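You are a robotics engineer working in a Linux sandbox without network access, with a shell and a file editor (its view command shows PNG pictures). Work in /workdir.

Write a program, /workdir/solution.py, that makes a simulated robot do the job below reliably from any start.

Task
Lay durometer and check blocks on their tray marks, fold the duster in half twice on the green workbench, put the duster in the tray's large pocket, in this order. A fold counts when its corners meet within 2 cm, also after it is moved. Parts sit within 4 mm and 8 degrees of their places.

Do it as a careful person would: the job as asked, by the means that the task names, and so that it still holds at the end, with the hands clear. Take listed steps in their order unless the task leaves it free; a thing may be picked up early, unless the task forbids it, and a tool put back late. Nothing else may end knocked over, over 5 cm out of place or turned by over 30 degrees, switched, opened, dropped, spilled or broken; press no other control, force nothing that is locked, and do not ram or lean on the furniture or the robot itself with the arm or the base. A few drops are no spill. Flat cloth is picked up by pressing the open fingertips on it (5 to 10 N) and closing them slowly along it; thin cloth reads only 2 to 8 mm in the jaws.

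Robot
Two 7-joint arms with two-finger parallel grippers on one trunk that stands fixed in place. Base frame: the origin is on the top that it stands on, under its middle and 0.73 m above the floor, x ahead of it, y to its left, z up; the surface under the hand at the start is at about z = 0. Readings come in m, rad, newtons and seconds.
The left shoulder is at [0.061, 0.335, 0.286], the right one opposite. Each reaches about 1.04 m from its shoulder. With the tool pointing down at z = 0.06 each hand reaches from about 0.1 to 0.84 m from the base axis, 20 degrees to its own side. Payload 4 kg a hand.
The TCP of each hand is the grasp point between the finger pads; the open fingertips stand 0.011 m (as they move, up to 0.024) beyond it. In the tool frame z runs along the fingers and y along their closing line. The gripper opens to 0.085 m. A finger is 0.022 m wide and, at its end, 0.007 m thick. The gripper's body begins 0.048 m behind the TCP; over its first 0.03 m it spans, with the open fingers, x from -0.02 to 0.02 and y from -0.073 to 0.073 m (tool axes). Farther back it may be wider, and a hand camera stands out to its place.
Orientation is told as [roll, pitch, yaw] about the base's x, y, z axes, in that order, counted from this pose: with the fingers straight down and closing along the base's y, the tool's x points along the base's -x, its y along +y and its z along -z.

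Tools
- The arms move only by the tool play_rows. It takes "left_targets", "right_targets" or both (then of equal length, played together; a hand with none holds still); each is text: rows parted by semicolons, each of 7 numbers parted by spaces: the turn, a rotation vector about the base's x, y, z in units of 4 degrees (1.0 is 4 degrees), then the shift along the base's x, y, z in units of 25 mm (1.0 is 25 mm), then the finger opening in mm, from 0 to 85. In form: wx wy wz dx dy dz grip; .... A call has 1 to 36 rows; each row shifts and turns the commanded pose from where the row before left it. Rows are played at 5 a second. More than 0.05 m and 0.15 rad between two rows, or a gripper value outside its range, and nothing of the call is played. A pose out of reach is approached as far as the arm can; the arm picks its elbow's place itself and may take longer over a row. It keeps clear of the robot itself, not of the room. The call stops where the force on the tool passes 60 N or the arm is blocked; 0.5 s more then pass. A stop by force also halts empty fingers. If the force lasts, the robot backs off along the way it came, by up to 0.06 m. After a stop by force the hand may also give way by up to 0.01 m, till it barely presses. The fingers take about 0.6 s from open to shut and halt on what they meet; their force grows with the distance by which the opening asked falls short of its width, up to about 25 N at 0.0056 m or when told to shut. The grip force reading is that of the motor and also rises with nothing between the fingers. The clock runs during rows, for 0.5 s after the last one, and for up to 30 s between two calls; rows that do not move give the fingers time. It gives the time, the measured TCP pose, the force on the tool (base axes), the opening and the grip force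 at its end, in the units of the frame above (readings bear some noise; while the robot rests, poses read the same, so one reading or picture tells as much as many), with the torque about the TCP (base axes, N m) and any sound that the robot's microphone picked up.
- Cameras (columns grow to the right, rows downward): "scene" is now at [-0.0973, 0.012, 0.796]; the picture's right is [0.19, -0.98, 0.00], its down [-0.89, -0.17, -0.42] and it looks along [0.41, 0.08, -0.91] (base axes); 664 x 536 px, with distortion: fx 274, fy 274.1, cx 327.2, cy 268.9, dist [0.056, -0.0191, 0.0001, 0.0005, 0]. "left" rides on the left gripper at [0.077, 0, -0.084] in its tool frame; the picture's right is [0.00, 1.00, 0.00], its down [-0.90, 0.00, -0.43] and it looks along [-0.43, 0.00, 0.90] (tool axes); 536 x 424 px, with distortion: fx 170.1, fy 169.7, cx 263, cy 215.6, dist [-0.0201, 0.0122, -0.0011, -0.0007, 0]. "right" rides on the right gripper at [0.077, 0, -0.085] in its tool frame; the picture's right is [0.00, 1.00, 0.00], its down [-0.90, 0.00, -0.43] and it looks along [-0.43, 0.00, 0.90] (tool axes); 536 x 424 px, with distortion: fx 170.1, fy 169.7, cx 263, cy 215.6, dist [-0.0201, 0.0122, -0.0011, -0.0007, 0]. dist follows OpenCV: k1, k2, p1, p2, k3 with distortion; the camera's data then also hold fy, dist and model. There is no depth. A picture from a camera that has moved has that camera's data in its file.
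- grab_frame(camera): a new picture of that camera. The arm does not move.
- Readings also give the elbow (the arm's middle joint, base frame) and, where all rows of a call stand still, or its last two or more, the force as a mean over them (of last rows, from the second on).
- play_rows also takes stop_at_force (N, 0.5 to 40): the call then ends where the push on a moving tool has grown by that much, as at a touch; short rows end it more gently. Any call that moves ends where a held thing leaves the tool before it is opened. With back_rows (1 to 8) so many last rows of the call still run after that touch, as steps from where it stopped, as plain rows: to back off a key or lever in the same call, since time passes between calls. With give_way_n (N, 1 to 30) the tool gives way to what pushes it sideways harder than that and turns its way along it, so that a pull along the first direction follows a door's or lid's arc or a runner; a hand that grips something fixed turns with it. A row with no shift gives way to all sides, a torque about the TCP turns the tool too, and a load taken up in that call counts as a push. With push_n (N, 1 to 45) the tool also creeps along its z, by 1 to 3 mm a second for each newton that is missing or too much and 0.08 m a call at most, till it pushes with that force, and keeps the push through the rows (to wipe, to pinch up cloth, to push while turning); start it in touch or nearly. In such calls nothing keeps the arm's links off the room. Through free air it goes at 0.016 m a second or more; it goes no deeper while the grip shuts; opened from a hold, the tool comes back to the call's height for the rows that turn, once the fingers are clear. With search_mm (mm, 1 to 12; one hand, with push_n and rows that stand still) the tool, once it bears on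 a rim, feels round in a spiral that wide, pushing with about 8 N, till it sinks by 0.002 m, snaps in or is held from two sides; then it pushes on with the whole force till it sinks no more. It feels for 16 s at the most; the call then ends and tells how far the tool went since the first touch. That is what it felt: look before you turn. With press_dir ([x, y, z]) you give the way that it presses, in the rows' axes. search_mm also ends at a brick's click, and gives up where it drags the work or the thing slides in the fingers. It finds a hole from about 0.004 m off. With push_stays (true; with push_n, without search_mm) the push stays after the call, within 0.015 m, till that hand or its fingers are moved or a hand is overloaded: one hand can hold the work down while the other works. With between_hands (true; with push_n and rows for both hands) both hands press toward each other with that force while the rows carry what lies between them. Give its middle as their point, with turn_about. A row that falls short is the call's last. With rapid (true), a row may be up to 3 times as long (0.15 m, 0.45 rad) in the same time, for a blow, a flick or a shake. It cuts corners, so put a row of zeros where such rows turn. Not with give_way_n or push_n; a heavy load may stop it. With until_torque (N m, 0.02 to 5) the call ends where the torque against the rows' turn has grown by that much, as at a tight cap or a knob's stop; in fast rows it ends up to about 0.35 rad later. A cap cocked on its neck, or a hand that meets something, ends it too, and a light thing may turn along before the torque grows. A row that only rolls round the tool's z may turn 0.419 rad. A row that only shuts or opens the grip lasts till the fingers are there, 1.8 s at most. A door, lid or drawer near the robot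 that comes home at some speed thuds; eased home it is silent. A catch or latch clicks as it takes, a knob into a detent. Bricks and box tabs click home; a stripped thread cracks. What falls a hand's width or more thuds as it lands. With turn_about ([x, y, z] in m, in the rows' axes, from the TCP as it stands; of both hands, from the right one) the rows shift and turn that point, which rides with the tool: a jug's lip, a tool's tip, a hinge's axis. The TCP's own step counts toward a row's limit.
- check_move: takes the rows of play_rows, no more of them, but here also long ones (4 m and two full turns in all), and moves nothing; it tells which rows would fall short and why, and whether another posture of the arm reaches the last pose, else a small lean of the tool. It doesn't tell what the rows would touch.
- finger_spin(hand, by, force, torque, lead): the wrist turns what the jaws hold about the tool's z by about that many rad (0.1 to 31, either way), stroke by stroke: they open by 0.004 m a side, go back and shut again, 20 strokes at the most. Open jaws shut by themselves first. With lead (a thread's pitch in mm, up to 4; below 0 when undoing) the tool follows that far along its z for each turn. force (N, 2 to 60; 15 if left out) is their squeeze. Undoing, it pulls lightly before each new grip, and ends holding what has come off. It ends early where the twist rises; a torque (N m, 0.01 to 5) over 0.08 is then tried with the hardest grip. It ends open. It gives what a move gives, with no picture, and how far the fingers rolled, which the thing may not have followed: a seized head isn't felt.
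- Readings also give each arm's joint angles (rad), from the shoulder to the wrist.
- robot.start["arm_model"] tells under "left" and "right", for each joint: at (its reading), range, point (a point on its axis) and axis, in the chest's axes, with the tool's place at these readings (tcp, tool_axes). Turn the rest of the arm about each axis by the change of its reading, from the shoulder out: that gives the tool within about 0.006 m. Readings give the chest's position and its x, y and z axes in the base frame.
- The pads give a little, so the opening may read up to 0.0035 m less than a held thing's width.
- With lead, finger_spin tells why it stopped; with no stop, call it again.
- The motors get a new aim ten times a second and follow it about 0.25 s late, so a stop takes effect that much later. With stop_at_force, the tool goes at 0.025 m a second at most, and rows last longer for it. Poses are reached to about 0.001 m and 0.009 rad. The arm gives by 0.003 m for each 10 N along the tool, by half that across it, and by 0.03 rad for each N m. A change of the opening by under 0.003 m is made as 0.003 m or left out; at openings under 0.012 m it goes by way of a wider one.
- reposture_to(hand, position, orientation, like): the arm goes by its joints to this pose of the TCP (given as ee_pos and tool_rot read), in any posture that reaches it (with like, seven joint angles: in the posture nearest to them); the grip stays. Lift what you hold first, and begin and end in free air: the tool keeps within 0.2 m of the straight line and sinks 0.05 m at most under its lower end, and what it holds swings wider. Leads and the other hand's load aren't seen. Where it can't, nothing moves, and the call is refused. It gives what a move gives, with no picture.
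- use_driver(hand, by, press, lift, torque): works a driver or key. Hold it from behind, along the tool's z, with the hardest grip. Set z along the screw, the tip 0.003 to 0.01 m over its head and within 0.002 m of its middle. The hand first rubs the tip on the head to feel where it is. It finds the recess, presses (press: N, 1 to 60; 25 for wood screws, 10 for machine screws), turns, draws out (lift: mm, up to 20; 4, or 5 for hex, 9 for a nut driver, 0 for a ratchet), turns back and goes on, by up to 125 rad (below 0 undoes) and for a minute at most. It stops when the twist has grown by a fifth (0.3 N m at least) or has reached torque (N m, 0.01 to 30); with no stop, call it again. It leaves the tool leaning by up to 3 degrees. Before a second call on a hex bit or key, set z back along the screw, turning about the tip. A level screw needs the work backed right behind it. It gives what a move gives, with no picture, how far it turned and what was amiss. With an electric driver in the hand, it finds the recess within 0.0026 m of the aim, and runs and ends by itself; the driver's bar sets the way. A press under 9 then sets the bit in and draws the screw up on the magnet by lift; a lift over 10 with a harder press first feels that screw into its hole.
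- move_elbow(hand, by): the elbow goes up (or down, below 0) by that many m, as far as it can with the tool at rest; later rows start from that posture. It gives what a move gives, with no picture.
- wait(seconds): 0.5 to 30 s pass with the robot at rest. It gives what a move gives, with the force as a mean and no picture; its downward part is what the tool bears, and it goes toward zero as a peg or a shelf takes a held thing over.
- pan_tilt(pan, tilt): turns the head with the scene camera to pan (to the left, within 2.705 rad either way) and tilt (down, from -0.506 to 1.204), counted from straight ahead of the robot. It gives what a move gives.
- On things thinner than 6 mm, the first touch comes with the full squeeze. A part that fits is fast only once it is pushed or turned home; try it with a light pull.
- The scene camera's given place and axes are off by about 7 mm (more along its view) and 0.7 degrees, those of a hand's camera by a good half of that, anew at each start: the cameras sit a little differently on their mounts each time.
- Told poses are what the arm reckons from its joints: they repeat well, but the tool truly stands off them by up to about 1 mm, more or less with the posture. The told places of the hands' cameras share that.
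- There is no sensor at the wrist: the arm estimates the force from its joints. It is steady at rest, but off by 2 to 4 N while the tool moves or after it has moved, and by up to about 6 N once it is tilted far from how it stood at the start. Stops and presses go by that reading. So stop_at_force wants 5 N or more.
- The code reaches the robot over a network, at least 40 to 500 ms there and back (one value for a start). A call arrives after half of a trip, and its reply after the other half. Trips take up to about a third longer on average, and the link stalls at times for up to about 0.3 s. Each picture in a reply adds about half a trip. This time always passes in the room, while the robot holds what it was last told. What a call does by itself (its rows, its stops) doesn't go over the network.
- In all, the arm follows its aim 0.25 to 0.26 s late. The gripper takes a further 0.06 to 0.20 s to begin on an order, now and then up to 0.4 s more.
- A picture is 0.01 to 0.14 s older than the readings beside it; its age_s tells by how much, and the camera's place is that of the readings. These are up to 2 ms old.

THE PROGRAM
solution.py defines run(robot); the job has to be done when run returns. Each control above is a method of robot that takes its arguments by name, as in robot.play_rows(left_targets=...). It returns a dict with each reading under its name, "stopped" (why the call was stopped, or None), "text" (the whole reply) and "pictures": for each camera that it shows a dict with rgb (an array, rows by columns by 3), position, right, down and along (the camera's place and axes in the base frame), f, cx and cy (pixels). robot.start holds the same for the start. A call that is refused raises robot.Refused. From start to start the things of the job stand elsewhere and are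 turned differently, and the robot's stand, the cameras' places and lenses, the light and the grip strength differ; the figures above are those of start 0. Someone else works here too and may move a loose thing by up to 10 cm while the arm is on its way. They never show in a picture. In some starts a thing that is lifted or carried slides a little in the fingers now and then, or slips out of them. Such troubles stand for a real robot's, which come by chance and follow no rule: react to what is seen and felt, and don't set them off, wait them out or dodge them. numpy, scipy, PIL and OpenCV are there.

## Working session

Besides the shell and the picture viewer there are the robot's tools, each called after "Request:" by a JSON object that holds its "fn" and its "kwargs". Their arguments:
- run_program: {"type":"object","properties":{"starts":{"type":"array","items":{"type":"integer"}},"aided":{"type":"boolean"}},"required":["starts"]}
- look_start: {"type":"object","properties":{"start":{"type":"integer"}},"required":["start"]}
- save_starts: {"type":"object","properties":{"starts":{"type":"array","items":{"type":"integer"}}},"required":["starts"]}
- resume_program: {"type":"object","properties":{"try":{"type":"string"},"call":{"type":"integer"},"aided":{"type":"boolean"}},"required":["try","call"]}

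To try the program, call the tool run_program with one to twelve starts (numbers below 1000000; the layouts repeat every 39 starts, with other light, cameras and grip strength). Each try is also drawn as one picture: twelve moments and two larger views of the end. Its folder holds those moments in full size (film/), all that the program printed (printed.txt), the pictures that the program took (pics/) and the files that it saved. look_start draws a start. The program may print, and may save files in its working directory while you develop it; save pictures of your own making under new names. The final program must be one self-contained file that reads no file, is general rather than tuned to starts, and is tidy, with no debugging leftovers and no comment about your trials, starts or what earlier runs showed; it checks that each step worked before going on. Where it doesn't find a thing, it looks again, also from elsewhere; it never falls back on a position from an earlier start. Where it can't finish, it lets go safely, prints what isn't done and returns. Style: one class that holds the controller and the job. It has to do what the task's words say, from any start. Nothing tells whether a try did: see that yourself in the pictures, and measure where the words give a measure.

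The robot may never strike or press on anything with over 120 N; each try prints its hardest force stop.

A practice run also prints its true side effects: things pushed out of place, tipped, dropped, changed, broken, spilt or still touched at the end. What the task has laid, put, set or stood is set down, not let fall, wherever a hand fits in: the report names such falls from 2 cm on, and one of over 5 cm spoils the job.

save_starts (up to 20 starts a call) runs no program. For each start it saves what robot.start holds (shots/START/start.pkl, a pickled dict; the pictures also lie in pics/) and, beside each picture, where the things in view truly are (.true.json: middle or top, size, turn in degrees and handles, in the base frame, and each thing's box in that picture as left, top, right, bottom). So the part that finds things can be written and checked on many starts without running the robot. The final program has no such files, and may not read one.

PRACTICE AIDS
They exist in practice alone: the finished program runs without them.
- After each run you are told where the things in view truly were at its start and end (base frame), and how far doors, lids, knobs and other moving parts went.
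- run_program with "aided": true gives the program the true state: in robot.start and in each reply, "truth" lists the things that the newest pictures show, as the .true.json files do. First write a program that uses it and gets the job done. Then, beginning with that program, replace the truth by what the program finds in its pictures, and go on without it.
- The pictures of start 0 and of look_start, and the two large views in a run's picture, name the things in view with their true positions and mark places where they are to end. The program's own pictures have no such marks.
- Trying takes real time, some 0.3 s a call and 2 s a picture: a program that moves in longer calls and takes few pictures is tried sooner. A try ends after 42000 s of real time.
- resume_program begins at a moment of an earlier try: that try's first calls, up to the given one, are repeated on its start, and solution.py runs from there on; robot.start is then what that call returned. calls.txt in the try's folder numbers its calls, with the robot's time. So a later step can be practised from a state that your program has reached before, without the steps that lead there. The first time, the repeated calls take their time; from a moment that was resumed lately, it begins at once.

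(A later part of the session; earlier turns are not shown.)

```bash
cd /workdir; ls runs/004_start0 runs/004_start0/*/; cat runs/004_start0/calls.txt | cut -c1-200; head -60 runs/004_start0/printed.txt | cut -c1-400
```

```text
runs/004_start0:
calls.txt
film
film.png
pics
printed.txt
snap_000_left_tray.pkl
snap_001_right_dur.pkl
snap_002_left_tray.pkl
snap_003_right_red.pkl
snap_004_left_tray.pkl
snap_005_right_yel.pkl
snap_006_left_tray.pkl
snap_007_right_blue.pkl
snap_008_right_corner.pkl
snap_009_right_touch.pkl
snap_010_right_shut.pkl
snap_011_scene_hang.pkl
snap_012_left_hang.pkl
snap_013_right_hang.pkl
solution.py

runs/004_start0/film/:
00_0s.png
01_7s.png
02_7s.png
03_14s.png
04_19s.png
05_19s.png
06_27s.png
07_27s.png
08_32s.png
09_33s.png
10_33s.png
11_33s.png

runs/004_start0/pics/:
000_left.json
000_left.png
000_right.json
000_right.png
000_scene.json
000_scene.png
002_left.json
002_left.png
003_left.json
003_left.png
004_right.json
004_right.png
007_left.json
007_left.png
008_right.json
008_right.png
010_left.json
010_left.png
011_right.json
011_right.png
014_left.json
014_left.png
015_right.json
015_right.png
018_right.json
018_right.png
021_right.json
021_right.png
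024_right.json
024_right.png
027_scene.json
027_scene.png
028_left.json
028_left.png
029_right.json
029_right.png
1 3.0 s play_rows
2 3.2 s grab_frame
3 3.5 s grab_frame
4 3.9 s grab_frame
5 6.7 s play_rows
6 6.9 s grab_frame
7 7.2 s grab_frame
8 9.4 s play_rows
9 9.6 s grab_frame
10 10.0 s grab_frame
11 13.6 s play_rows
12 13.8 s grab_frame
13 14.1 s grab_frame
14 18.9 s play_rows
15 19.1 s grab_frame
16 20.3 s play_rows
17 22.1 s play_rows
18 22.4 s grab_frame
19 26.6 s play_rows
20 26.8 s grab_frame
21 32.3 s play_rows
22 32.6 s grab_frame
23 32.9 s grab_frame
24 33.2 s grab_frame
[{'name': 'dial durometer', 'centre': [0.496, -0.39, 0.012], 'size': [0.103, 0.05, 0.024], 'yaw': -127.0, 'tilt': 0, 'foot_top_z': [0.0, 0.024]}, {'name': 'check block', 'centre': [0.186, -0.348, 0.01], 'size': [0.03, 0.03, 0.02], 'yaw': -147.0, 'tilt': 0, 'foot_top_z': [0.0, 0.02]}, {'name': 'check block', 'centre': [0.278, -0.361, 0.01], 'size': [0.03, 0.03, 0.02], 'yaw': -57.0, 'tilt': 0, 'foot
dict_keys(['stopped', 'text', 't', 'left_ee_pos', 'left_tool_rot', 'left_contact_force', 'left_wrist_torque', 'left_width', 'left_grasp_force', 'left_joint angles', 'left_elbow', 'right_ee_pos', 'right_tool_rot', 'right_contact_force', 'right_wrist_torque', 'right_width', 'right_grasp_force', 'right_joint angles', 'right_elbow', "left joints allow a turn about the tool's z of", "right joints allow
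left_ee_pos: [0.5505, 0.3439, 0.12]
left_tool_rot: [0.0, 0.002, 0.0]
left_contact_force: [-0.1, -0.5, -0.1]
left_wrist_torque: [0.39, 0.0, 0.07]
left_width: 0.0851
left_grasp_force: 0.1
left_joint angles: [-0.318, 0.681, -0.463, 1.613, 0.358, 0.935, 2.871]
left_elbow: [0.3079, 0.4181, 0.615]
right_ee_pos: [0.5153, -0.3903, 0.0805]
right_tool_rot: [0.0, -0.002, 0.0]
right_contact_force: [-0.4, -1.8, -0.9]
right_wrist_torque: [0.25, -0.06, 0.16]
right_width: 0.0851
right_grasp_force: 0.0
right_joint angles: [-0.784, 1.005, -1.175, 1.752, 1.03, 1.14, 2.412]
right_elbow: [0.3031, -0.585, 0.5158]
left joints allow a turn about the tool's z of: [0.698, -6.283]
right joints allow a turn about the tool's z of: [6.283, -0.698]
chest position: [-0.0, 0.0, 0.2859]
chest axes: [[1.0, 0.0, 0.0], [0.0, 1.0, 0.0], [0.0, 0.0, 1.0]]
head pan, tilt: [0.188, 1.14] 8.071043014526367
dict_keys(['stopped', 'text', 'taken', 'truth', 'pictures']) taken 2.0466959476470947
above t 20.3 right [0.3978, -0.1364, 0.035] [0.003, -0.002, 0.0] F [-1.0, -0.9, 0.9] w 0.04 0.1 q [-0.232, 1.155, -1.309, 2.021, 1.286, 1.168, 1.466]
stopped stopped in row 5 (right hand): the force on the tool changed by as much as was asked; the commanded pose now lies on the row's line, as far along as the tool got
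touch t 22.1 right [0.3983, -0.137, 0.0243] [0.003, 0.0, 0.0] F [0.0, -2.0, 1.3] w 0.04 0.0 q [-0.227, 1.171, -1.285, 2.025, 1.311, 1.15, 1.457]
t: 22.1
left_ee_pos: [0.4005, 0.3443, 0.2503]
left_tool_rot: [0.004, 0.0, -0.003]
left_contact_force: [-1.3, 1.5, -0.9]
left_wrist_torque: [-0.08, -0.1, 0.06]
left_width: 0.0851
left_grasp_force: 0.1
left_joint angles: [-0.557, 0.19, -0.602, 1.881, 0.124, 1.108, 3.053]
left_elbow: [0.1209, 0.3751, 0.6999]
right_ee_pos: [0.3983, -0.137, 0.0243]
right_tool_rot: [0.003, 0.0, 0.0]
right_contact_force: [0.0, -2.0, 1.3]
right_wrist_torque: [0.2, 0.07, 0.08]
right_width: 0.04
right_grasp_force: 0.0
right_joint angles: [-0.227, 1.171, -1.285, 2.025, 1.311, 1.15, 1.457]
right_elbow: [0.433, -0.426, 0.4553]
right joints allow a turn about the tool's z of: [6.283, -1.571]
chest position: [-0.0, 0.0, 0.2859]
chest axes: [[1.0, 0.0, 0.0], [0.0, 1.0, 0.0], [0.0, 0.0, 1.0]]
head pan, tilt: [0.188, 1.14]
stopped in row 5 (right hand): the force on the tool changed by as much as was asked; the commanded pose now lies on the row's line, as far along as the tool got 12.298305988311768
shut t 26.6 right [0.3982, -0.136, 0.0265] [0.01, -0.005, 0.0] F [-0.7, 0.0, 7.7] w 0.0077 15.3 q [-0.23, 1.166, -1.288, 2.028, 1.311, 1.145, 1.456]
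t: 26.6
left_ee_pos: [0.4005, 0.3443, 0.2503]
left_tool_rot: [0.004, 0.0, -0.003]
left_contact_force: [-1.2, 1.4, -0.8]
left_mean force: [-1.15, 1.45, -1.07]
left_wrist_torque: [-0.06, -0.08, 0.06]
left_width: 0.0851
left_grasp_force: 0.0
left_joint angles: [-0.557, 0.19, -0.602, 1.881, 0.124, 1.108, 3.053]
left_elbow: [0.1209, 0.3751, 0.6999]
```

View /workdir/runs/004_start0/film.png

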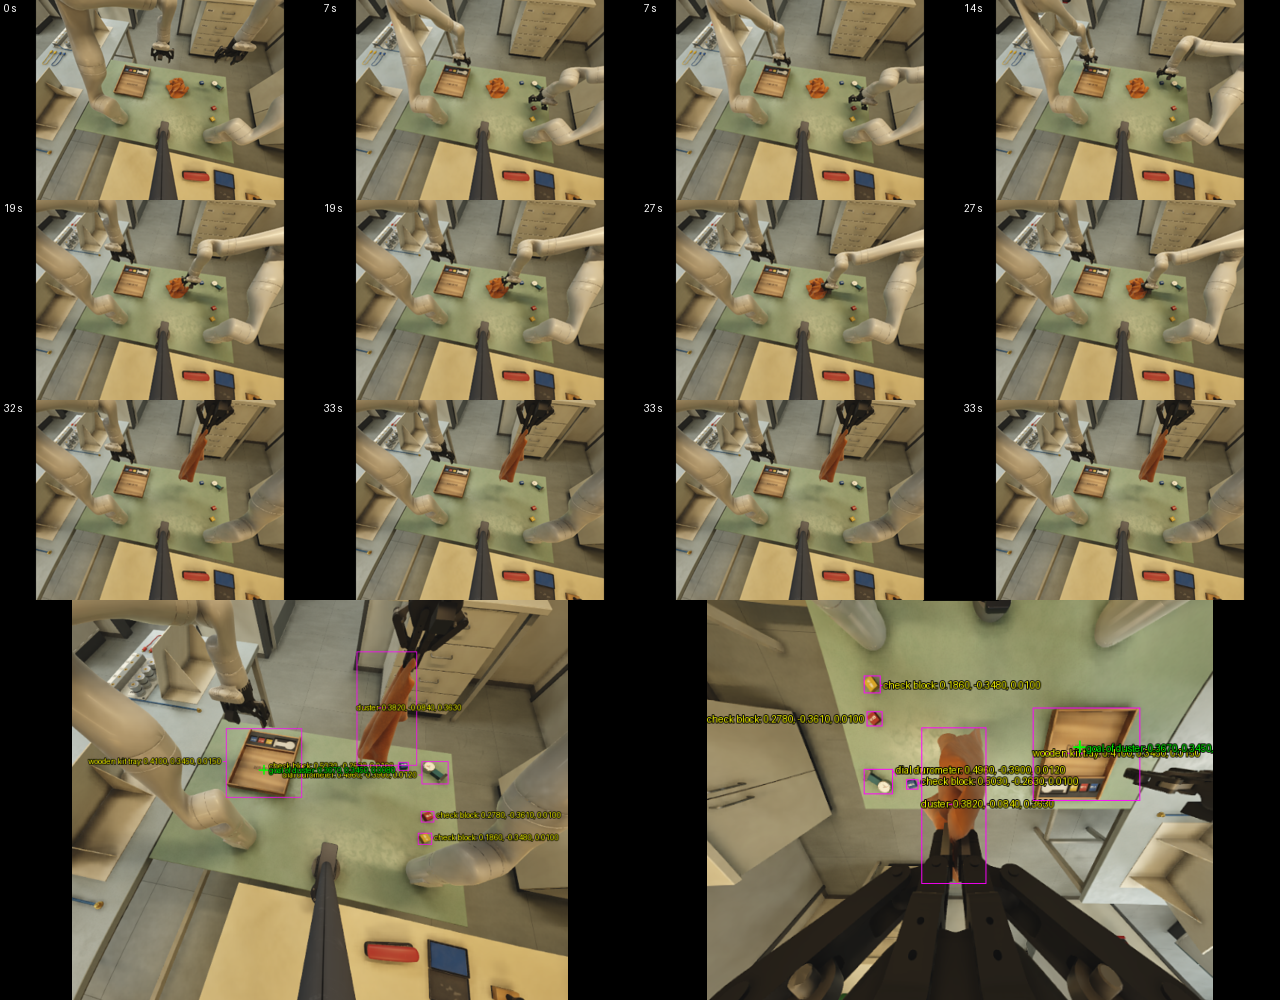

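```bash
cd /workdir; cat > dev/mont.py <<'EOF'
import sys,cv2,numpy as np,pickle
def load(f):
    if f.endswith('.pkl'):
        d=pickle.load(open(f,'rb')); p=list(d['pictures'].values())[0]; return p['rgb'][:,:,::-1].copy()
    return cv2.imread(f)
def mont(ims,cols,w,labels=None):
    out=[]
    h=max(int(i.shape[0]*w/i.shape[1]) for i in ims)
    for k,i in enumerate(ims):
        j=cv2.resize(i,(w,int(i.shape[0]*w/i.shape[1])),interpolation=cv2.INTER_AREA if w<i.shape[1] else cv2.INTER_CUBIC)
        c=np.zeros((h,w,3),np.uint8); c[:j.shape[0]]=j
        if labels: cv2.putText(c,labels[k],(4,14),0,0.45,(0,255,255),1)
        out.append(c)
    while len(out)%cols: out.append(np.zeros_like(out[0]))
    return np.vstack([np.hstack(out[i:i+cols]) for i in range(0,len(out),cols)])
if __name__=='__main__':
    cols,w=int(sys.argv[1]),int(sys.argv[2]); fs=sys.argv[3:]
    cv2.imwrite('/workdir/v/a.png',mont([load(f) for f in fs],cols,w,[f.split('/')[-1][:-4] for f in fs]))
EOF
cd runs/004_start0; python3 ../../dev/mont.py 3 536 snap_00[0-6]*.pkl snap_009* snap_012*
```

```text
(no output)
```

View /workdir/v/a.png

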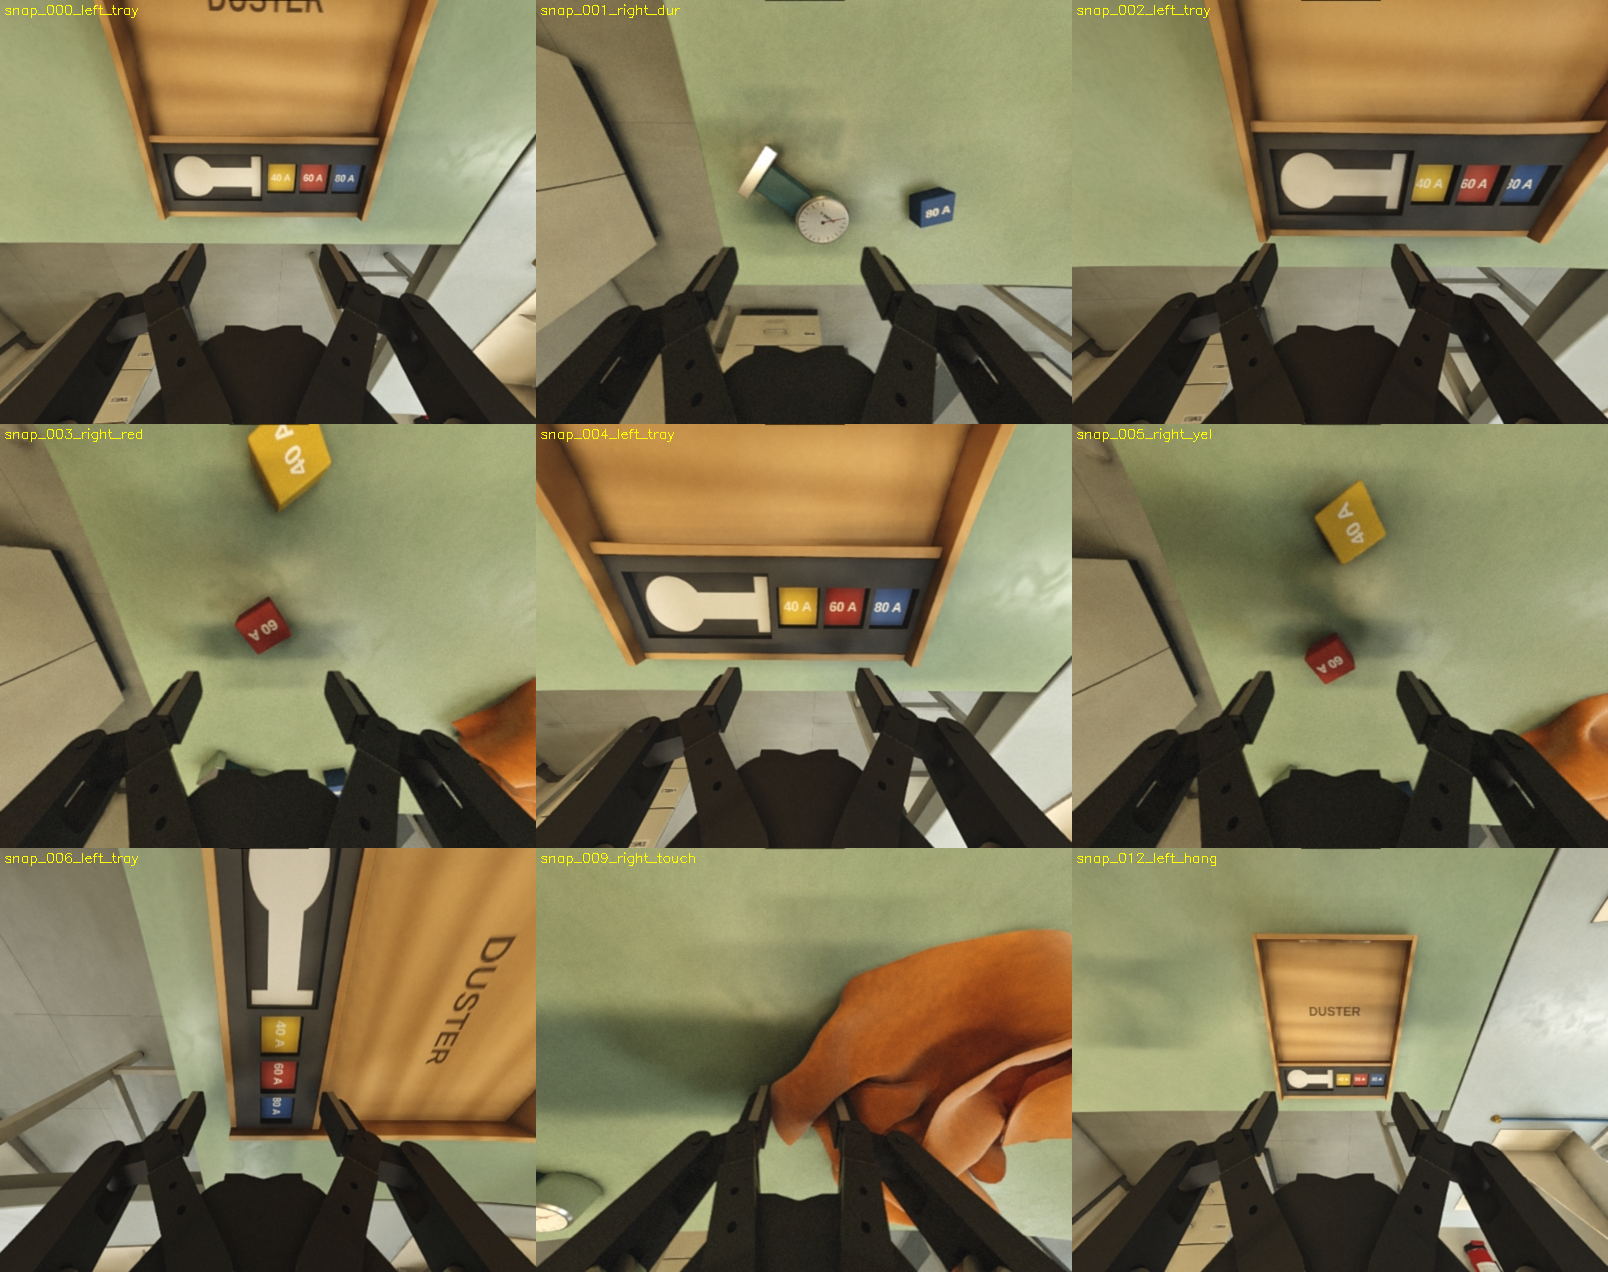

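```bash
cd /workdir; cat > dev/geo.py <<'EOF'
import numpy as np,cv2,pickle
def cam(p):
    R=np.array([p['right'],p['down'],p['along']],float)
    u,_,vt=np.linalg.svd(R); R=u@vt
    K=np.array([[p['f'],0,p['cx']],[0,p['fy'],p['cy']],[0,0,1]])
    return K,np.array(p['dist'],float),R,np.array(p['position'],float)
def proj(p,X):
    K,D,R,C=cam(p); Y=(np.asarray(X,float).reshape(-1,3)-C)@R.T
    x=Y[:,0]/Y[:,2]; y=Y[:,1]/Y[:,2]; r2=x*x+y*y; k=1+D[0]*r2+D[1]*r2*r2
    xd=x*k+2*D[2]*x*y+D[3]*(r2+2*x*x); yd=y*k+D[2]*(r2+2*y*y)+2*D[3]*x*y
    return np.stack([K[0,0]*xd+K[0,2],K[1,1]*yd+K[1,2]],1)
def ortho(p,c,half,z,res):
    nx=int(2*half[0]/res); ny=int(2*half[1]/res)
    X,Y=np.meshgrid(c[0]+(np.arange(nx)-(nx-1)/2)*res,c[1]+(np.arange(ny)-(ny-1)/2)*res,indexing='ij')
    uv=proj(p,np.stack([X,Y,np.full_like(X,z)],-1)).reshape(nx,ny,2).astype(np.float32)
    return cv2.remap(p['rgb'],uv[...,0],uv[...,1],cv2.INTER_CUBIC)
def pic(f):
    d=pickle.load(open(f,'rb')); return list(d['pictures'].values())[0]
EOF
cd runs/004_start0; python3 -c "
import sys; sys.path.insert(0,'../../dev')
from geo import *
import glob
ims=[]
for f in ['snap_000_left_tray.pkl','snap_004_left_tray.pkl','snap_006_left_tray.pkl']:
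    p=pic(f); print(p['position'])
    im=ortho(p,(0.51,0.345),(0.06,0.14),0.008,0.00025)[:,:,::-1].copy()
    for k in range(-14,15): cv2.line(im,(560+40*k,0),(560+40*k,10 if k%5 else 20),(255,255,255),1)
    for k in range(-6,7): cv2.line(im,(0,240+40*k),(10 if k%5 else 20,240+40*k),(255,255,255),1)
    ims.append(im)
a=np.vstack(ims)
s=pic('snap_011_scene_hang.pkl')['rgb'][20:240,370:500,::-1]
s=cv2.resize(s,None,fx=4,fy=4,interpolation=cv2.INTER_CUBIC)
b=np.zeros((a.shape[0],s.shape[1],3),np.uint8); b[:s.shape[0]]=s
cv2.imwrite('../../v/a.png',np.hstack([a,b]))
"
```

```text
[0.4739 0.3439 0.2054]
[0.4831 0.3661 0.1454]
[0.531  0.3274 0.1445]
```

View /workdir/v/a.png

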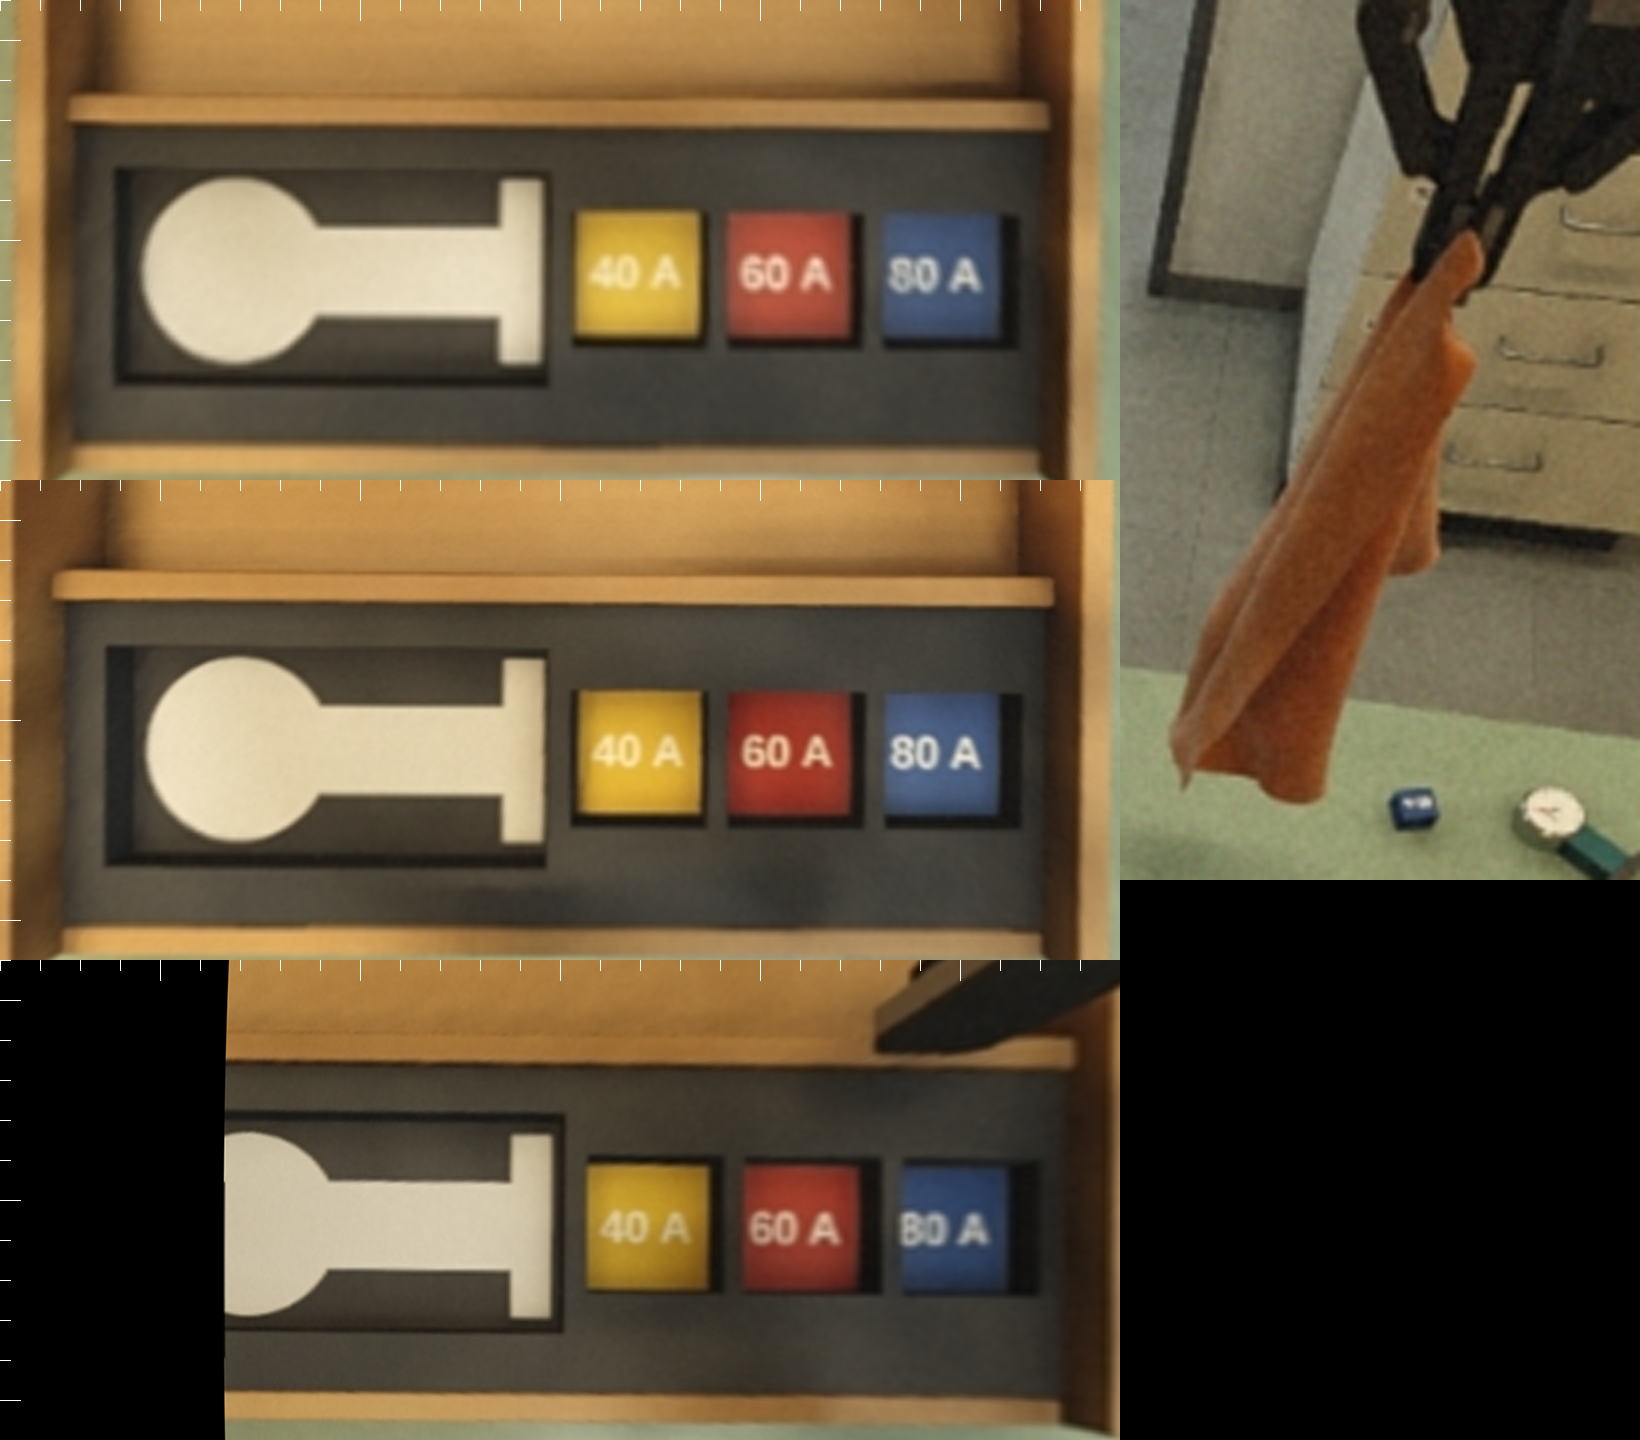

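```bash
cd /workdir; which gcc g++ cc clang; pip list 2>/dev/null | head -30; cat > dev/base.py <<'EOF'
import math, time, pickle
import numpy as np, cv2
from scipy.spatial.transform import Rotation as Rot
PI = math.pi
DOWN = np.diag([-1.0, 1.0, -1.0])
HANDS = ('left', 'right')
SHOULDER = {'left': np.array([0.061, 0.335, 0.286]), 'right': np.array([0.061, -0.335, 0.286])}
TOOL = 0.31
def wrap(a): return (a + PI) % (2 * PI) - PI
def unit(v): v = np.array(v, float); return v / max(np.linalg.norm(v), 1e-9)
def rotation(pose): return Rot.from_rotvec([pose[4], pose[5], 0]).as_matrix() @ Rot.from_rotvec([0, 0, pose[3]]).as_matrix() @ DOWN
def tip_depth(w): return 0.024 - 0.013 * (w / 85.0) ** 2.3
class Base:
    def __init__(s, robot):
        s.robot = robot; s.last = dict(robot.start)
        s.grip = {h: min(85, robot.start[h + '_width'] * 1000) for h in HANDS}
        s.n = 0; s.t0 = time.time()
    def pos(s, h): return np.array(s.last[h + '_ee_pos'])
    def pose(s, h):
        R = Rot.from_euler('xyz', s.last[h + '_tool_rot']).as_matrix()
        ax = np.cross([0, 0, 1], R[:, 2]); tilt = unit(ax) * math.acos(min(1, R[2, 2]))
        Y = Rot.from_rotvec(-tilt).as_matrix() @ R
        yaw = math.atan2(Y[1, 0], Y[0, 0])
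        p = s.pos(h); f = p + TOOL * R[:, 2] - np.array(s.last[h + '_elbow'])
        az = s.azimuth(h, p); psi = az + wrap(math.atan2(f[1], f[0]) - az)
        q7 = s.last[h + '_joint angles'][6]
        guess = PI + psi + (-q7 if h == 'left' else q7)
        return np.array([*p, guess + wrap(yaw - guess), tilt[0], tilt[1]])
    def azimuth(s, h, p): return math.atan2(p[1] - SHOULDER[h][1], p[0] - SHOULDER[h][0])
    def yaw_for(s, h, p, yaw, period=PI):
        mid = s.azimuth(h, p) + PI + (-0.35 if h == 'left' else 0.35)
        now = s.pose(h)[3]
        c = [yaw + k * period for k in range(-8, 9)]
        return min(c, key=lambda y: abs(y - now) + 20 * max(0, abs(y - mid) - 2.15))
    def lean(s, h, p):
        """smallest outward lean that brings p within reach"""
        d = p[:3] - SHOULDER[h]; r = math.hypot(d[0], d[1])
        for a in np.arange(0, 1.3, 0.02):
            wr, wz = r - TOOL * math.sin(a), d[2] + TOOL * math.cos(a); D = math.hypot(wr, wz)
            if D > 0.70: continue
            fore = math.atan2(wz, wr) - math.acos(np.clip((D * D + 0.314 ** 2 - 0.421 ** 2) / (2 * D * 0.314), -1, 1))
            if fore + PI / 2 - a < 1.85: break
        return np.array([d[1], -d[0]]) / r * a
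    def truth(s, name): return [t for t in s.last.get('truth', []) if t['name'] == name]
    def play(s, rows, **kw):
        n = len(next(iter(rows.values())))
        for i in range(0, n, 36):
            a = {h + '_targets': ';'.join(' '.join('%.4f' % v for v in r) for r in rr[i:i + 36]) for h, rr in rows.items()}
            s.last.update(s.robot.play_rows(**a, **kw))
            if s.last['stopped']:
                print('stopped', s.last['stopped']); break
        return s.last
    def move(s, goals, step=0.045, turn=0.135, hold=0, **kw):
        """goals: {hand: [(pos, yaw, grip[, tilt]), ...]}"""
        goals = {h: g if isinstance(g, list) else [g] for h, g in goals.items()}
        cur = {h: s.pose(h) for h in goals}
        rows = {h: [] for h in goals}
        for k in range(max(len(g) for g in goals.values())):
            seg = {}; n = 1; st = step[k] if isinstance(step, list) else step
            for h, g in goals.items():
                q = cur[h].copy()
                if k < len(g):
                    p, y, w = g[k][:3]
                    if p is not None: q[:3] = p
                    if y is not None: q[3] = y
                    if w is not None: s.grip[h] = w
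                    q[4:] = g[k][3] if len(g[k]) > 3 else s.lean(h, q)
                d = q - cur[h]; seg[h] = q
                n = max(n, math.ceil(np.linalg.norm(d[:3]) / st), math.ceil(np.linalg.norm(d[3:]) / turn))
            for h, q in seg.items():
                path = np.linspace(cur[h], q, n + 1)
                for a, b in zip(path, path[1:]):
                    rv = Rot.from_matrix(rotation(b) @ rotation(a).T).as_rotvec()
                    rows[h].append([*np.degrees(rv) / 4, *(b[:3] - a[:3]) / 0.025, s.grip[h]])
                cur[h] = q
        for h in rows: rows[h] += [[0] * 6 + [s.grip[h]]] * hold
        s.play(rows, **kw)
        for h in goals:
            e = s.pose(h) - cur[h]
            if not kw and (np.linalg.norm(e[:3]) > 0.005 or np.abs(e[3:]).max() > 0.05): print('  short', h, e.round(3), 'goal', cur[h].round(3), s.last[h + '_joint angles'])
        return s.last
    def fingers(s, ws, n=1, pre=0, **kw):
        rows = {}
        for h, w in ws.items():
            rows[h] = [[0] * 6 + [s.grip[h]]] * pre + [[0] * 6 + [s.grip[h] + (w - s.grip[h]) * (i + 1) / n] for i in range(n)]; s.grip[h] = w
        return s.play(rows, **kw)
    def snap(s, cam, tag=''):
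        r = s.robot.grab_frame(camera=cam); s.last.update(r)
        pickle.dump({k: v for k, v in s.last.items()}, open('snap_%03d_%s_%s.pkl' % (s.n, cam, tag), 'wb')); s.n += 1
        d = s.truth('duster')
        if d: print('  snap', s.n - 1, cam, tag, d[0]['own_corners'], d[0]['lies_open'], d[0]['top_z'])
        return r['pictures'][cam]
    def show(s, tag, h):
        r = s.last
        print(tag, 't', r['t'], 'real %.0f' % (time.time() - s.t0), h, r[h + '_ee_pos'], 'F', r[h + '_contact_force'], 'w', r[h + '_width'], r[h + '_grasp_force'])
EOF
cat > dev/e2.py <<'EOF'
def pinch(b, h, p, ang, w=30, above=0.09):
    y = b.yaw_for(h, p, ang - PI / 2)
    b.move({h: [([p[0], p[1], above], y, w), ([p[0], p[1], tip_depth(w) + 0.006], y, w)]}, step=[0.045, 0.03])
    b.fingers({h: 0}, 4, pre=2, push_n=7); b.show('pinch', h)
def run(robot):
    print('begin', time.time())
    b = Base(robot); b.last['truth'] = robot.start['truth']
    yc = b.truth('green workbench')[0]['top'][1]; xc = b.truth('green workbench')[0]['top'][0]
    du = b.truth('duster')[0]
    yw = min(0, yc - 0.1); X = xc + 0.1
    c = np.array(du['own_corners'][3]); u = unit((np.array(du['centre']) - c)[:2])
    b.snap('right', 'start')
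    pinch(b, 'right', c[:2] + 0.015 * u, math.atan2(u[1], u[0]) + PI / 2)
    b.move({'left': ([X, yw + 0.42, 0.25], 1.0, 30), 'right': ([X, yw + 0.05, 0.48], None, None)}, hold=3); b.show('up', 'right')
    b.snap('scene', 'hang')
    b.move({'right': [([X, yw + 0.2, 0.44], None, None), ([X, yw + 0.05, 0.25], None, None), ([X, yw - 0.12, 0.08], None, None), ([X, yw - 0.23, 0.05], None, None)]}, step=0.04); b.show('laid', 'right')
    b.move({'left': ([X, yw + 0.1, 0.2], b.yaw_for('left', [X, yw], PI, 2 * PI), 30)})
    b.snap('left', 'laid')
    C = np.array(b.truth('duster')[0]['own_corners']); c = C[np.argmax(C[:, 1])]
    pinch(b, 'left', c[:2] + [0, -0.018], 0)
    b.fingers({'right': 40})
    b.move({'right': [(b.pos('right') + [0, -0.03, 0.1], None, None), ([X, yw - 0.4, 0.25], None, None)], 'left': [(b.pos('left') + [0, -0.03, 0.1], None, None), ([X, yw, 0.48], None, None)]}, hold=3); b.show('up', 'left')
    b.snap('scene', 'hang')
    b.move({'left': [([X, yw - 0.2, 0.44], None, None), ([X, yw - 0.05, 0.25], None, None), ([X, yw + 0.12, 0.08], None, None), ([X, yw + 0.21, 0.05], None, None)]}, step=0.04); b.show('laid', 'left')
    b.move({'right': ([X, yw - 0.05, 0.2], b.yaw_for('right', [X, yw], PI, 2 * PI), 30)})
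    b.snap('right', 'laid')
    print('end', time.time())
EOF
cat dev/base.py dev/e2.py > solution.py
```

```text
which: no gcc in (/usr/local/sbin:/usr/local/bin:/usr/sbin:/usr/bin:/sbin:/bin)
which: no g++ in (/usr/local/sbin:/usr/local/bin:/usr/sbin:/usr/bin:/sbin:/bin)
which: no cc in (/usr/local/sbin:/usr/local/bin:/usr/sbin:/usr/bin:/sbin:/bin)
which: no clang in (/usr/local/sbin:/usr/local/bin:/usr/sbin:/usr/bin:/sbin:/bin)
```

Request:
{"fn": "run_program", "kwargs": {"starts": [5,10,20,31], "aided": true}}

```text
start 5: the program ran to its end; ended at 43 s after 16 calls; force stops 0; side effects: hk cloth is still touched; picture: runs/005_start5/film.png
truly, at the start (base frame, m): dial durometer middle [0.396, -0.267, 0.012], turned -164.0 degrees; check block middle [0.279, -0.371, 0.01], turned 172.0 degrees; check block middle [0.433, -0.072, 0.01], turned 152.0 degrees; check block middle [0.513, -0.305, 0.01], turned 175.0 degrees; duster middle [0.301, 0.092, 0.02], its own corners [[0.393, 0.083, 0.004], [0.363, 0.17, 0.02], [0.298, 0.221, 0.003], [0.284, 0.012, 0.002]], 32% lying open; green workbench top [0.22, 0.133, 0.0], turned 90.0 degrees; tray's large pocket top [0.317, 0.395, 0.008], turned 90.0 degrees; wooden kit tray middle [0.36, 0.395, 0.015], turned 90.0 degrees
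truly, at the end (base frame, m): dial durometer middle [0.396, -0.267, 0.012], turned -164.0 degrees; check block middle [0.279, -0.371, 0.01], turned 172.0 degrees; check block middle [0.433, -0.072, 0.01], turned 152.0 degrees; check block middle [0.513, -0.305, 0.01], turned 175.0 degrees; duster middle [0.326, -0.008, 0.009], its own corners [[0.361, -0.192, 0.001], [0.242, -0.044, 0.001], [0.337, 0.217, 0.025], [0.327, -0.115, 0.006]], 46% lying open; green workbench top [0.22, 0.133, 0.0], turned 90.0 degrees; tray's large pocket top [0.317, 0.395, 0.008], turned 90.0 degrees; wooden kit tray middle [0.36, 0.395, 0.015], turned 90.0 degrees
begin 1798550780.7897065
  snap 0 right start [[0.393, 0.083, 0.004], [0.363, 0.17, 0.02], [0.298, 0.221, 0.003], [0.284, 0.012, 0.002]] 0.32 0.06
pinch t 7.7 real 57 right [0.2874, 0.0271, 0.0263] F [0.9, 0.4, 6.6] w 0.0 25.4
up t 11.1 real 74 right [0.3195, 0.0497, 0.4766] F [-0.2, 1.1, 1.0] w 0.0 25.7
  snap 1 scene hang [[0.392, 0.083, 0.008], [0.364, 0.168, 0.02], [0.298, 0.221, 0.002], [0.278, 0.017, 0.002]] 0.32 0.06
laid t 16.8 real 89 right [0.3208, -0.229, 0.0505] F [-0.2, 1.2, 1.1] w 0.0 25.4
  snap 2 left laid [[0.392, 0.083, 0.008], [0.364, 0.168, 0.02], [0.298, 0.221, 0.002], [0.278, 0.017, 0.002]] 0.32 0.06
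pinch t 28.1 real 147 left [0.299, 0.2024, 0.0253] F [-0.7, 1.8, 7.1] w 0.0015 29.8
up t 33.6 real 209 left [0.3184, 0.0005, 0.4778] F [0.3, -0.4, 1.1] w 0.0015 30.6
  snap 3 scene hang [[0.353, 0.017, 0.033], [0.343, -0.097, 0.2], [0.314, 0.014, 0.444], [0.311, -0.052, 0.139]] 0.09 0.472
laid t 38.9 real 268 left [0.3208, 0.2097, 0.0498] F [-0.4, -0.1, 1.5] w 0.0015 30.6
  snap 4 right laid [[0.361, -0.192, 0.001], [0.242, -0.044, 0.001], [0.337, 0.217, 0.025], [0.327, -0.115, 0.006]] 0.46 0.043
end 1798551082.077719

start 10: the program ran to its end; ended at 40 s after 16 calls; force stops 0; side effects: none; picture: runs/005_start10/film.png
truly, at the start (base frame, m): dial durometer middle [0.272, -0.349, 0.012], turned -77.0 degrees; check block middle [0.361, -0.084, 0.01], turned -68.0 degrees; check block middle [0.205, -0.192, 0.01], turned 179.0 degrees; check block middle [0.203, -0.296, 0.01], turned 102.0 degrees; duster middle [0.311, 0.037, 0.023], its own corners [[0.407, 0.022, 0.001], [0.296, 0.108, 0.001], [0.245, 0.137, 0.007], [0.34, -0.046, 0.001]], 27% lying open; green workbench top [0.17, 0.133, 0.0], turned 90.0 degrees; tray's large pocket top [0.267, 0.395, 0.008], turned 90.0 degrees; wooden kit tray middle [0.31, 0.395, 0.015], turned 90.0 degrees
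truly, at the end (base frame, m): dial durometer middle [0.272, -0.349, 0.012], turned -77.0 degrees; check block middle [0.361, -0.084, 0.01], turned -68.0 degrees; check block middle [0.205, -0.192, 0.01], turned 179.0 degrees; check block middle [0.203, -0.296, 0.01], turned 102.0 degrees; duster middle [0.275, -0.069, 0.011], its own corners [[0.293, -0.008, 0.026], [0.239, 0.114, 0.003], [0.258, -0.045, 0.003], [0.315, -0.267, 0.015]], 38% lying open; green workbench top [0.17, 0.133, 0.0], turned 90.0 degrees; tray's large pocket top [0.267, 0.395, 0.008], turned 90.0 degrees; wooden kit tray middle [0.31, 0.395, 0.015], turned 90.0 degrees
begin 1798550781.9231956
  snap 0 right start [[0.407, 0.022, 0.001], [0.296, 0.108, 0.001], [0.245, 0.137, 0.007], [0.34, -0.046, 0.001]] 0.27 0.069
pinch t 6.0 real 53 right [0.3354, -0.0315, 0.0262] F [0.3, 0.0, 7.2] w 0.002 43.0
up t 9.3 real 88 right [0.2689, 0.0486, 0.4779] F [0.9, 0.6, -1.0] w 0.002 42.8
  snap 1 scene hang [[0.291, 0.145, 0.264], [0.227, 0.035, 0.075], [0.276, -0.025, 0.133], [0.292, 0.063, 0.436]] 0.12 0.469
laid t 14.5 real 149 right [0.2702, -0.2289, 0.0498] F [1.0, 0.4, 1.4] w 0.002 42.9
  snap 2 left laid [[0.293, -0.009, 0.026], [0.248, 0.112, 0.003], [0.257, -0.044, 0.003], [0.288, -0.229, 0.052]] 0.36 0.052
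pinch t 25.4 real 284 left [0.2493, 0.0936, 0.0252] F [-0.7, 2.0, 5.2] w 0.0 24.1
up t 30.1 real 312 left [0.269, 0.0007, 0.4764] F [1.4, 1.6, 0.1] w 0.0 24.1
  snap 3 scene hang [[0.293, -0.008, 0.026], [0.239, 0.114, 0.003], [0.258, -0.045, 0.003], [0.315, -0.267, 0.015]] 0.38 0.037
laid t 35.7 real 331 left [0.2698, 0.2098, 0.0511] F [1.5, 0.1, -1.9] w 0.0 24.1
  snap 4 right laid [[0.293, -0.008, 0.026], [0.239, 0.114, 0.003], [0.258, -0.045, 0.003], [0.315, -0.267, 0.015]] 0.38 0.037
end 1798551125.725571

start 20: the program ran to its end; ended at 46 s after 16 calls; force stops 0; side effects: hk cloth is still touched; picture: runs/005_start20/film.png
truly, at the start (base frame, m): dial durometer middle [0.474, -0.214, 0.012], turned 73.0 degrees; check block middle [0.433, -0.378, 0.01], turned 65.0 degrees; check block middle [0.369, -0.187, 0.01], turned -65.0 degrees; check block middle [0.503, -0.341, 0.01], turned -62.0 degrees; duster middle [0.253, -0.005, 0.022], its own corners [[0.336, -0.011, 0.025], [0.258, 0.085, 0.001], [0.28, 0.043, 0.064], [0.234, -0.109, 0.002]], 25% lying open; green workbench top [0.22, 0.133, 0.0], turned 90.0 degrees; tray's large pocket top [0.317, 0.395, 0.008], turned 90.0 degrees; wooden kit tray middle [0.36, 0.395, 0.015], turned 90.0 degrees
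truly, at the end (base frame, m): dial durometer middle [0.474, -0.214, 0.012], turned 73.0 degrees; check block middle [0.433, -0.378, 0.01], turned 65.0 degrees; check block middle [0.369, -0.187, 0.01], turned -65.0 degrees; check block middle [0.503, -0.341, 0.01], turned -62.0 degrees; duster middle [0.325, 0.028, 0.017], its own corners [[0.328, 0.015, 0.017], [0.322, 0.236, 0.033], [0.331, 0.036, 0.001], [0.332, -0.069, 0.012]], 38% lying open; green workbench top [0.22, 0.133, 0.0], turned 90.0 degrees; tray's large pocket top [0.317, 0.395, 0.008], turned 90.0 degrees; wooden kit tray middle [0.36, 0.395, 0.015], turned 90.0 degrees
begin 1798550779.3062506
  snap 0 right start [[0.336, -0.011, 0.025], [0.258, 0.085, 0.001], [0.28, 0.043, 0.064], [0.234, -0.109, 0.002]] 0.25 0.066
pinch t 7.3 real 53 right [0.236, -0.0939, 0.0254] F [-0.2, 0.6, 7.6] w 0.002 28.5
up t 10.9 real 101 right [0.3195, 0.05, 0.4782] F [0.1, 0.7, 1.0] w 0.002 28.8
  snap 1 scene hang [[0.34, 0.069, 0.248], [0.29, 0.117, 0.137], [0.35, 0.064, 0.21], [0.334, 0.038, 0.425]] 0.13 0.473
laid t 16.3 real 177 right [0.3193, -0.2302, 0.0502] F [0.6, 2.3, 0.9] w 0.002 28.2
  snap 2 left laid [[0.339, -0.067, 0.002], [0.245, 0.085, 0.019], [0.364, -0.043, 0.001], [0.331, -0.212, 0.001]] 0.4 0.053
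pinch t 31.3 real 391 left [0.2449, 0.0661, 0.0252] F [0.3, 0.4, 7.8] w 0.0017 29.8
up t 36.3 real 436 left [0.3192, 0.0013, 0.4775] F [-0.1, -0.3, -0.9] w 0.0017 30.4
  snap 3 scene hang [[0.302, -0.037, 0.145], [0.325, 0.026, 0.46], [0.276, 0.046, 0.157], [0.342, 0.029, 0.021]] 0.13 0.46
laid t 42.2 real 485 left [0.3197, 0.209, 0.0506] F [0.5, 0.0, -1.5] w 0.0017 29.7
  snap 4 right laid [[0.328, 0.015, 0.017], [0.322, 0.236, 0.033], [0.331, 0.036, 0.001], [0.332, -0.069, 0.012]] 0.38 0.057
end 1798551292.165645

start 31: the program ran to its end; ended at 50 s after 16 calls; force stops 0; side effects: hk cloth is still touched; picture: runs/005_start31/film.png
truly, at the start (base frame, m): dial durometer middle [0.346, -0.279, 0.012], turned 36.0 degrees; check block middle [0.453, -0.045, 0.01], turned 39.0 degrees; check block middle [0.394, -0.372, 0.01], turned -82.0 degrees; check block middle [0.448, -0.104, 0.01], turned -98.0 degrees; duster middle [0.364, 0.054, 0.021], its own corners [[0.448, 0.025, 0.024], [0.402, 0.137, 0.007], [0.355, 0.18, 0.001], [0.35, -0.022, 0.001]], 28% lying open; green workbench top [0.22, 0.133, 0.0], turned 90.0 degrees; tray's large pocket top [0.317, 0.395, 0.008], turned 90.0 degrees; wooden kit tray middle [0.36, 0.395, 0.015], turned 90.0 degrees
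truly, at the end (base frame, m): dial durometer middle [0.346, -0.279, 0.012], turned 36.0 degrees; check block middle [0.453, -0.045, 0.01], turned 39.0 degrees; check block middle [0.394, -0.372, 0.01], turned -82.0 degrees; check block middle [0.448, -0.104, 0.01], turned -98.0 degrees; duster middle [0.319, 0.01, 0.015], its own corners [[0.3, 0.03, 0.001], [0.33, 0.218, 0.016], [0.33, -0.055, 0.001], [0.317, -0.21, 0.007]], 45% lying open; green workbench top [0.22, 0.133, 0.0], turned 90.0 degrees; tray's large pocket top [0.317, 0.395, 0.008], turned 90.0 degrees; wooden kit tray middle [0.36, 0.395, 0.015], turned 90.0 degrees
begin 1798550778.1785164
  snap 0 right start [[0.448, 0.025, 0.024], [0.402, 0.137, 0.007], [0.355, 0.18, 0.001], [0.35, -0.022, 0.001]] 0.28 0.062
pinch t 11.9 real 129 right [0.3537, -0.0065, 0.028] F [1.5, 0.8, 6.1] w 0.0084 8.2
up t 15.6 real 182 right [0.3193, 0.0482, 0.4766] F [0.6, -1.8, -0.2] w 0.002 36.8
  snap 1 scene hang [[0.344, 0.119, 0.25], [0.312, 0.049, 0.066], [0.269, 0.083, 0.129], [0.339, 0.014, 0.408]] 0.12 0.464
laid t 22.0 real 259 right [0.3208, -0.2293, 0.0504] F [1.5, 0.8, 2.3] w 0.002 37.3
  snap 2 left laid [[0.351, -0.027, 0.025], [0.411, 0.099, 0.001], [0.283, 0.045, 0.001], [0.317, -0.207, 0.001]] 0.35 0.039
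pinch t 33.5 real 402 left [0.4112, 0.0811, 0.0252] F [-0.9, -0.6, 7.7] w 0.0016 29.7
up t 39.5 real 466 left [0.3198, 0.0005, 0.477] F [-0.8, 0.6, -0.4] w 0.0016 29.9
  snap 3 scene hang [[0.316, 0.0, 0.166], [0.331, 0.009, 0.444], [0.301, -0.036, 0.196], [0.342, -0.076, 0.058]] 0.14 0.47
laid t 45.7 real 522 left [0.3201, 0.21, 0.0503] F [1.0, -0.3, -0.1] w 0.0016 29.8
  snap 4 right laid [[0.3, 0.03, 0.001], [0.33, 0.218, 0.016], [0.33, -0.055, 0.001], [0.317, -0.21, 0.007]] 0.45 0.049
end 1798551342.642199
```

```bash
cd /workdir/runs; python3 - <<'EOF'
import sys,glob; sys.path.insert(0,'../dev')
from geo import *; from mont import *
ims=[];lab=[]
for s in [5,10,20,31]:
    for f in sorted(glob.glob(f'005_start{s}/snap*')):
        d=pickle.load(open(f,'rb')); p=pic(f)
        du=[t for t in d['truth'] if t['name']=='duster'][0]
        im=p['rgb'][:,:,::-1].copy()
        uv=proj(p,du['own_corners'])
        for k,q in enumerate(uv): cv2.circle(im,tuple(np.round(q).astype(int)),3,(255,0,0),1)
        if 'scene' in f: im=im[:300,200:580]
        elif 'start' in f: continue
        else: im=im[20:330,40:500]
        ims.append(im); lab.append(f[4:-4])
cv2.imwrite('../v/a.png',mont(ims,4,460,lab))
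EOF
```

```text
(no output)
```

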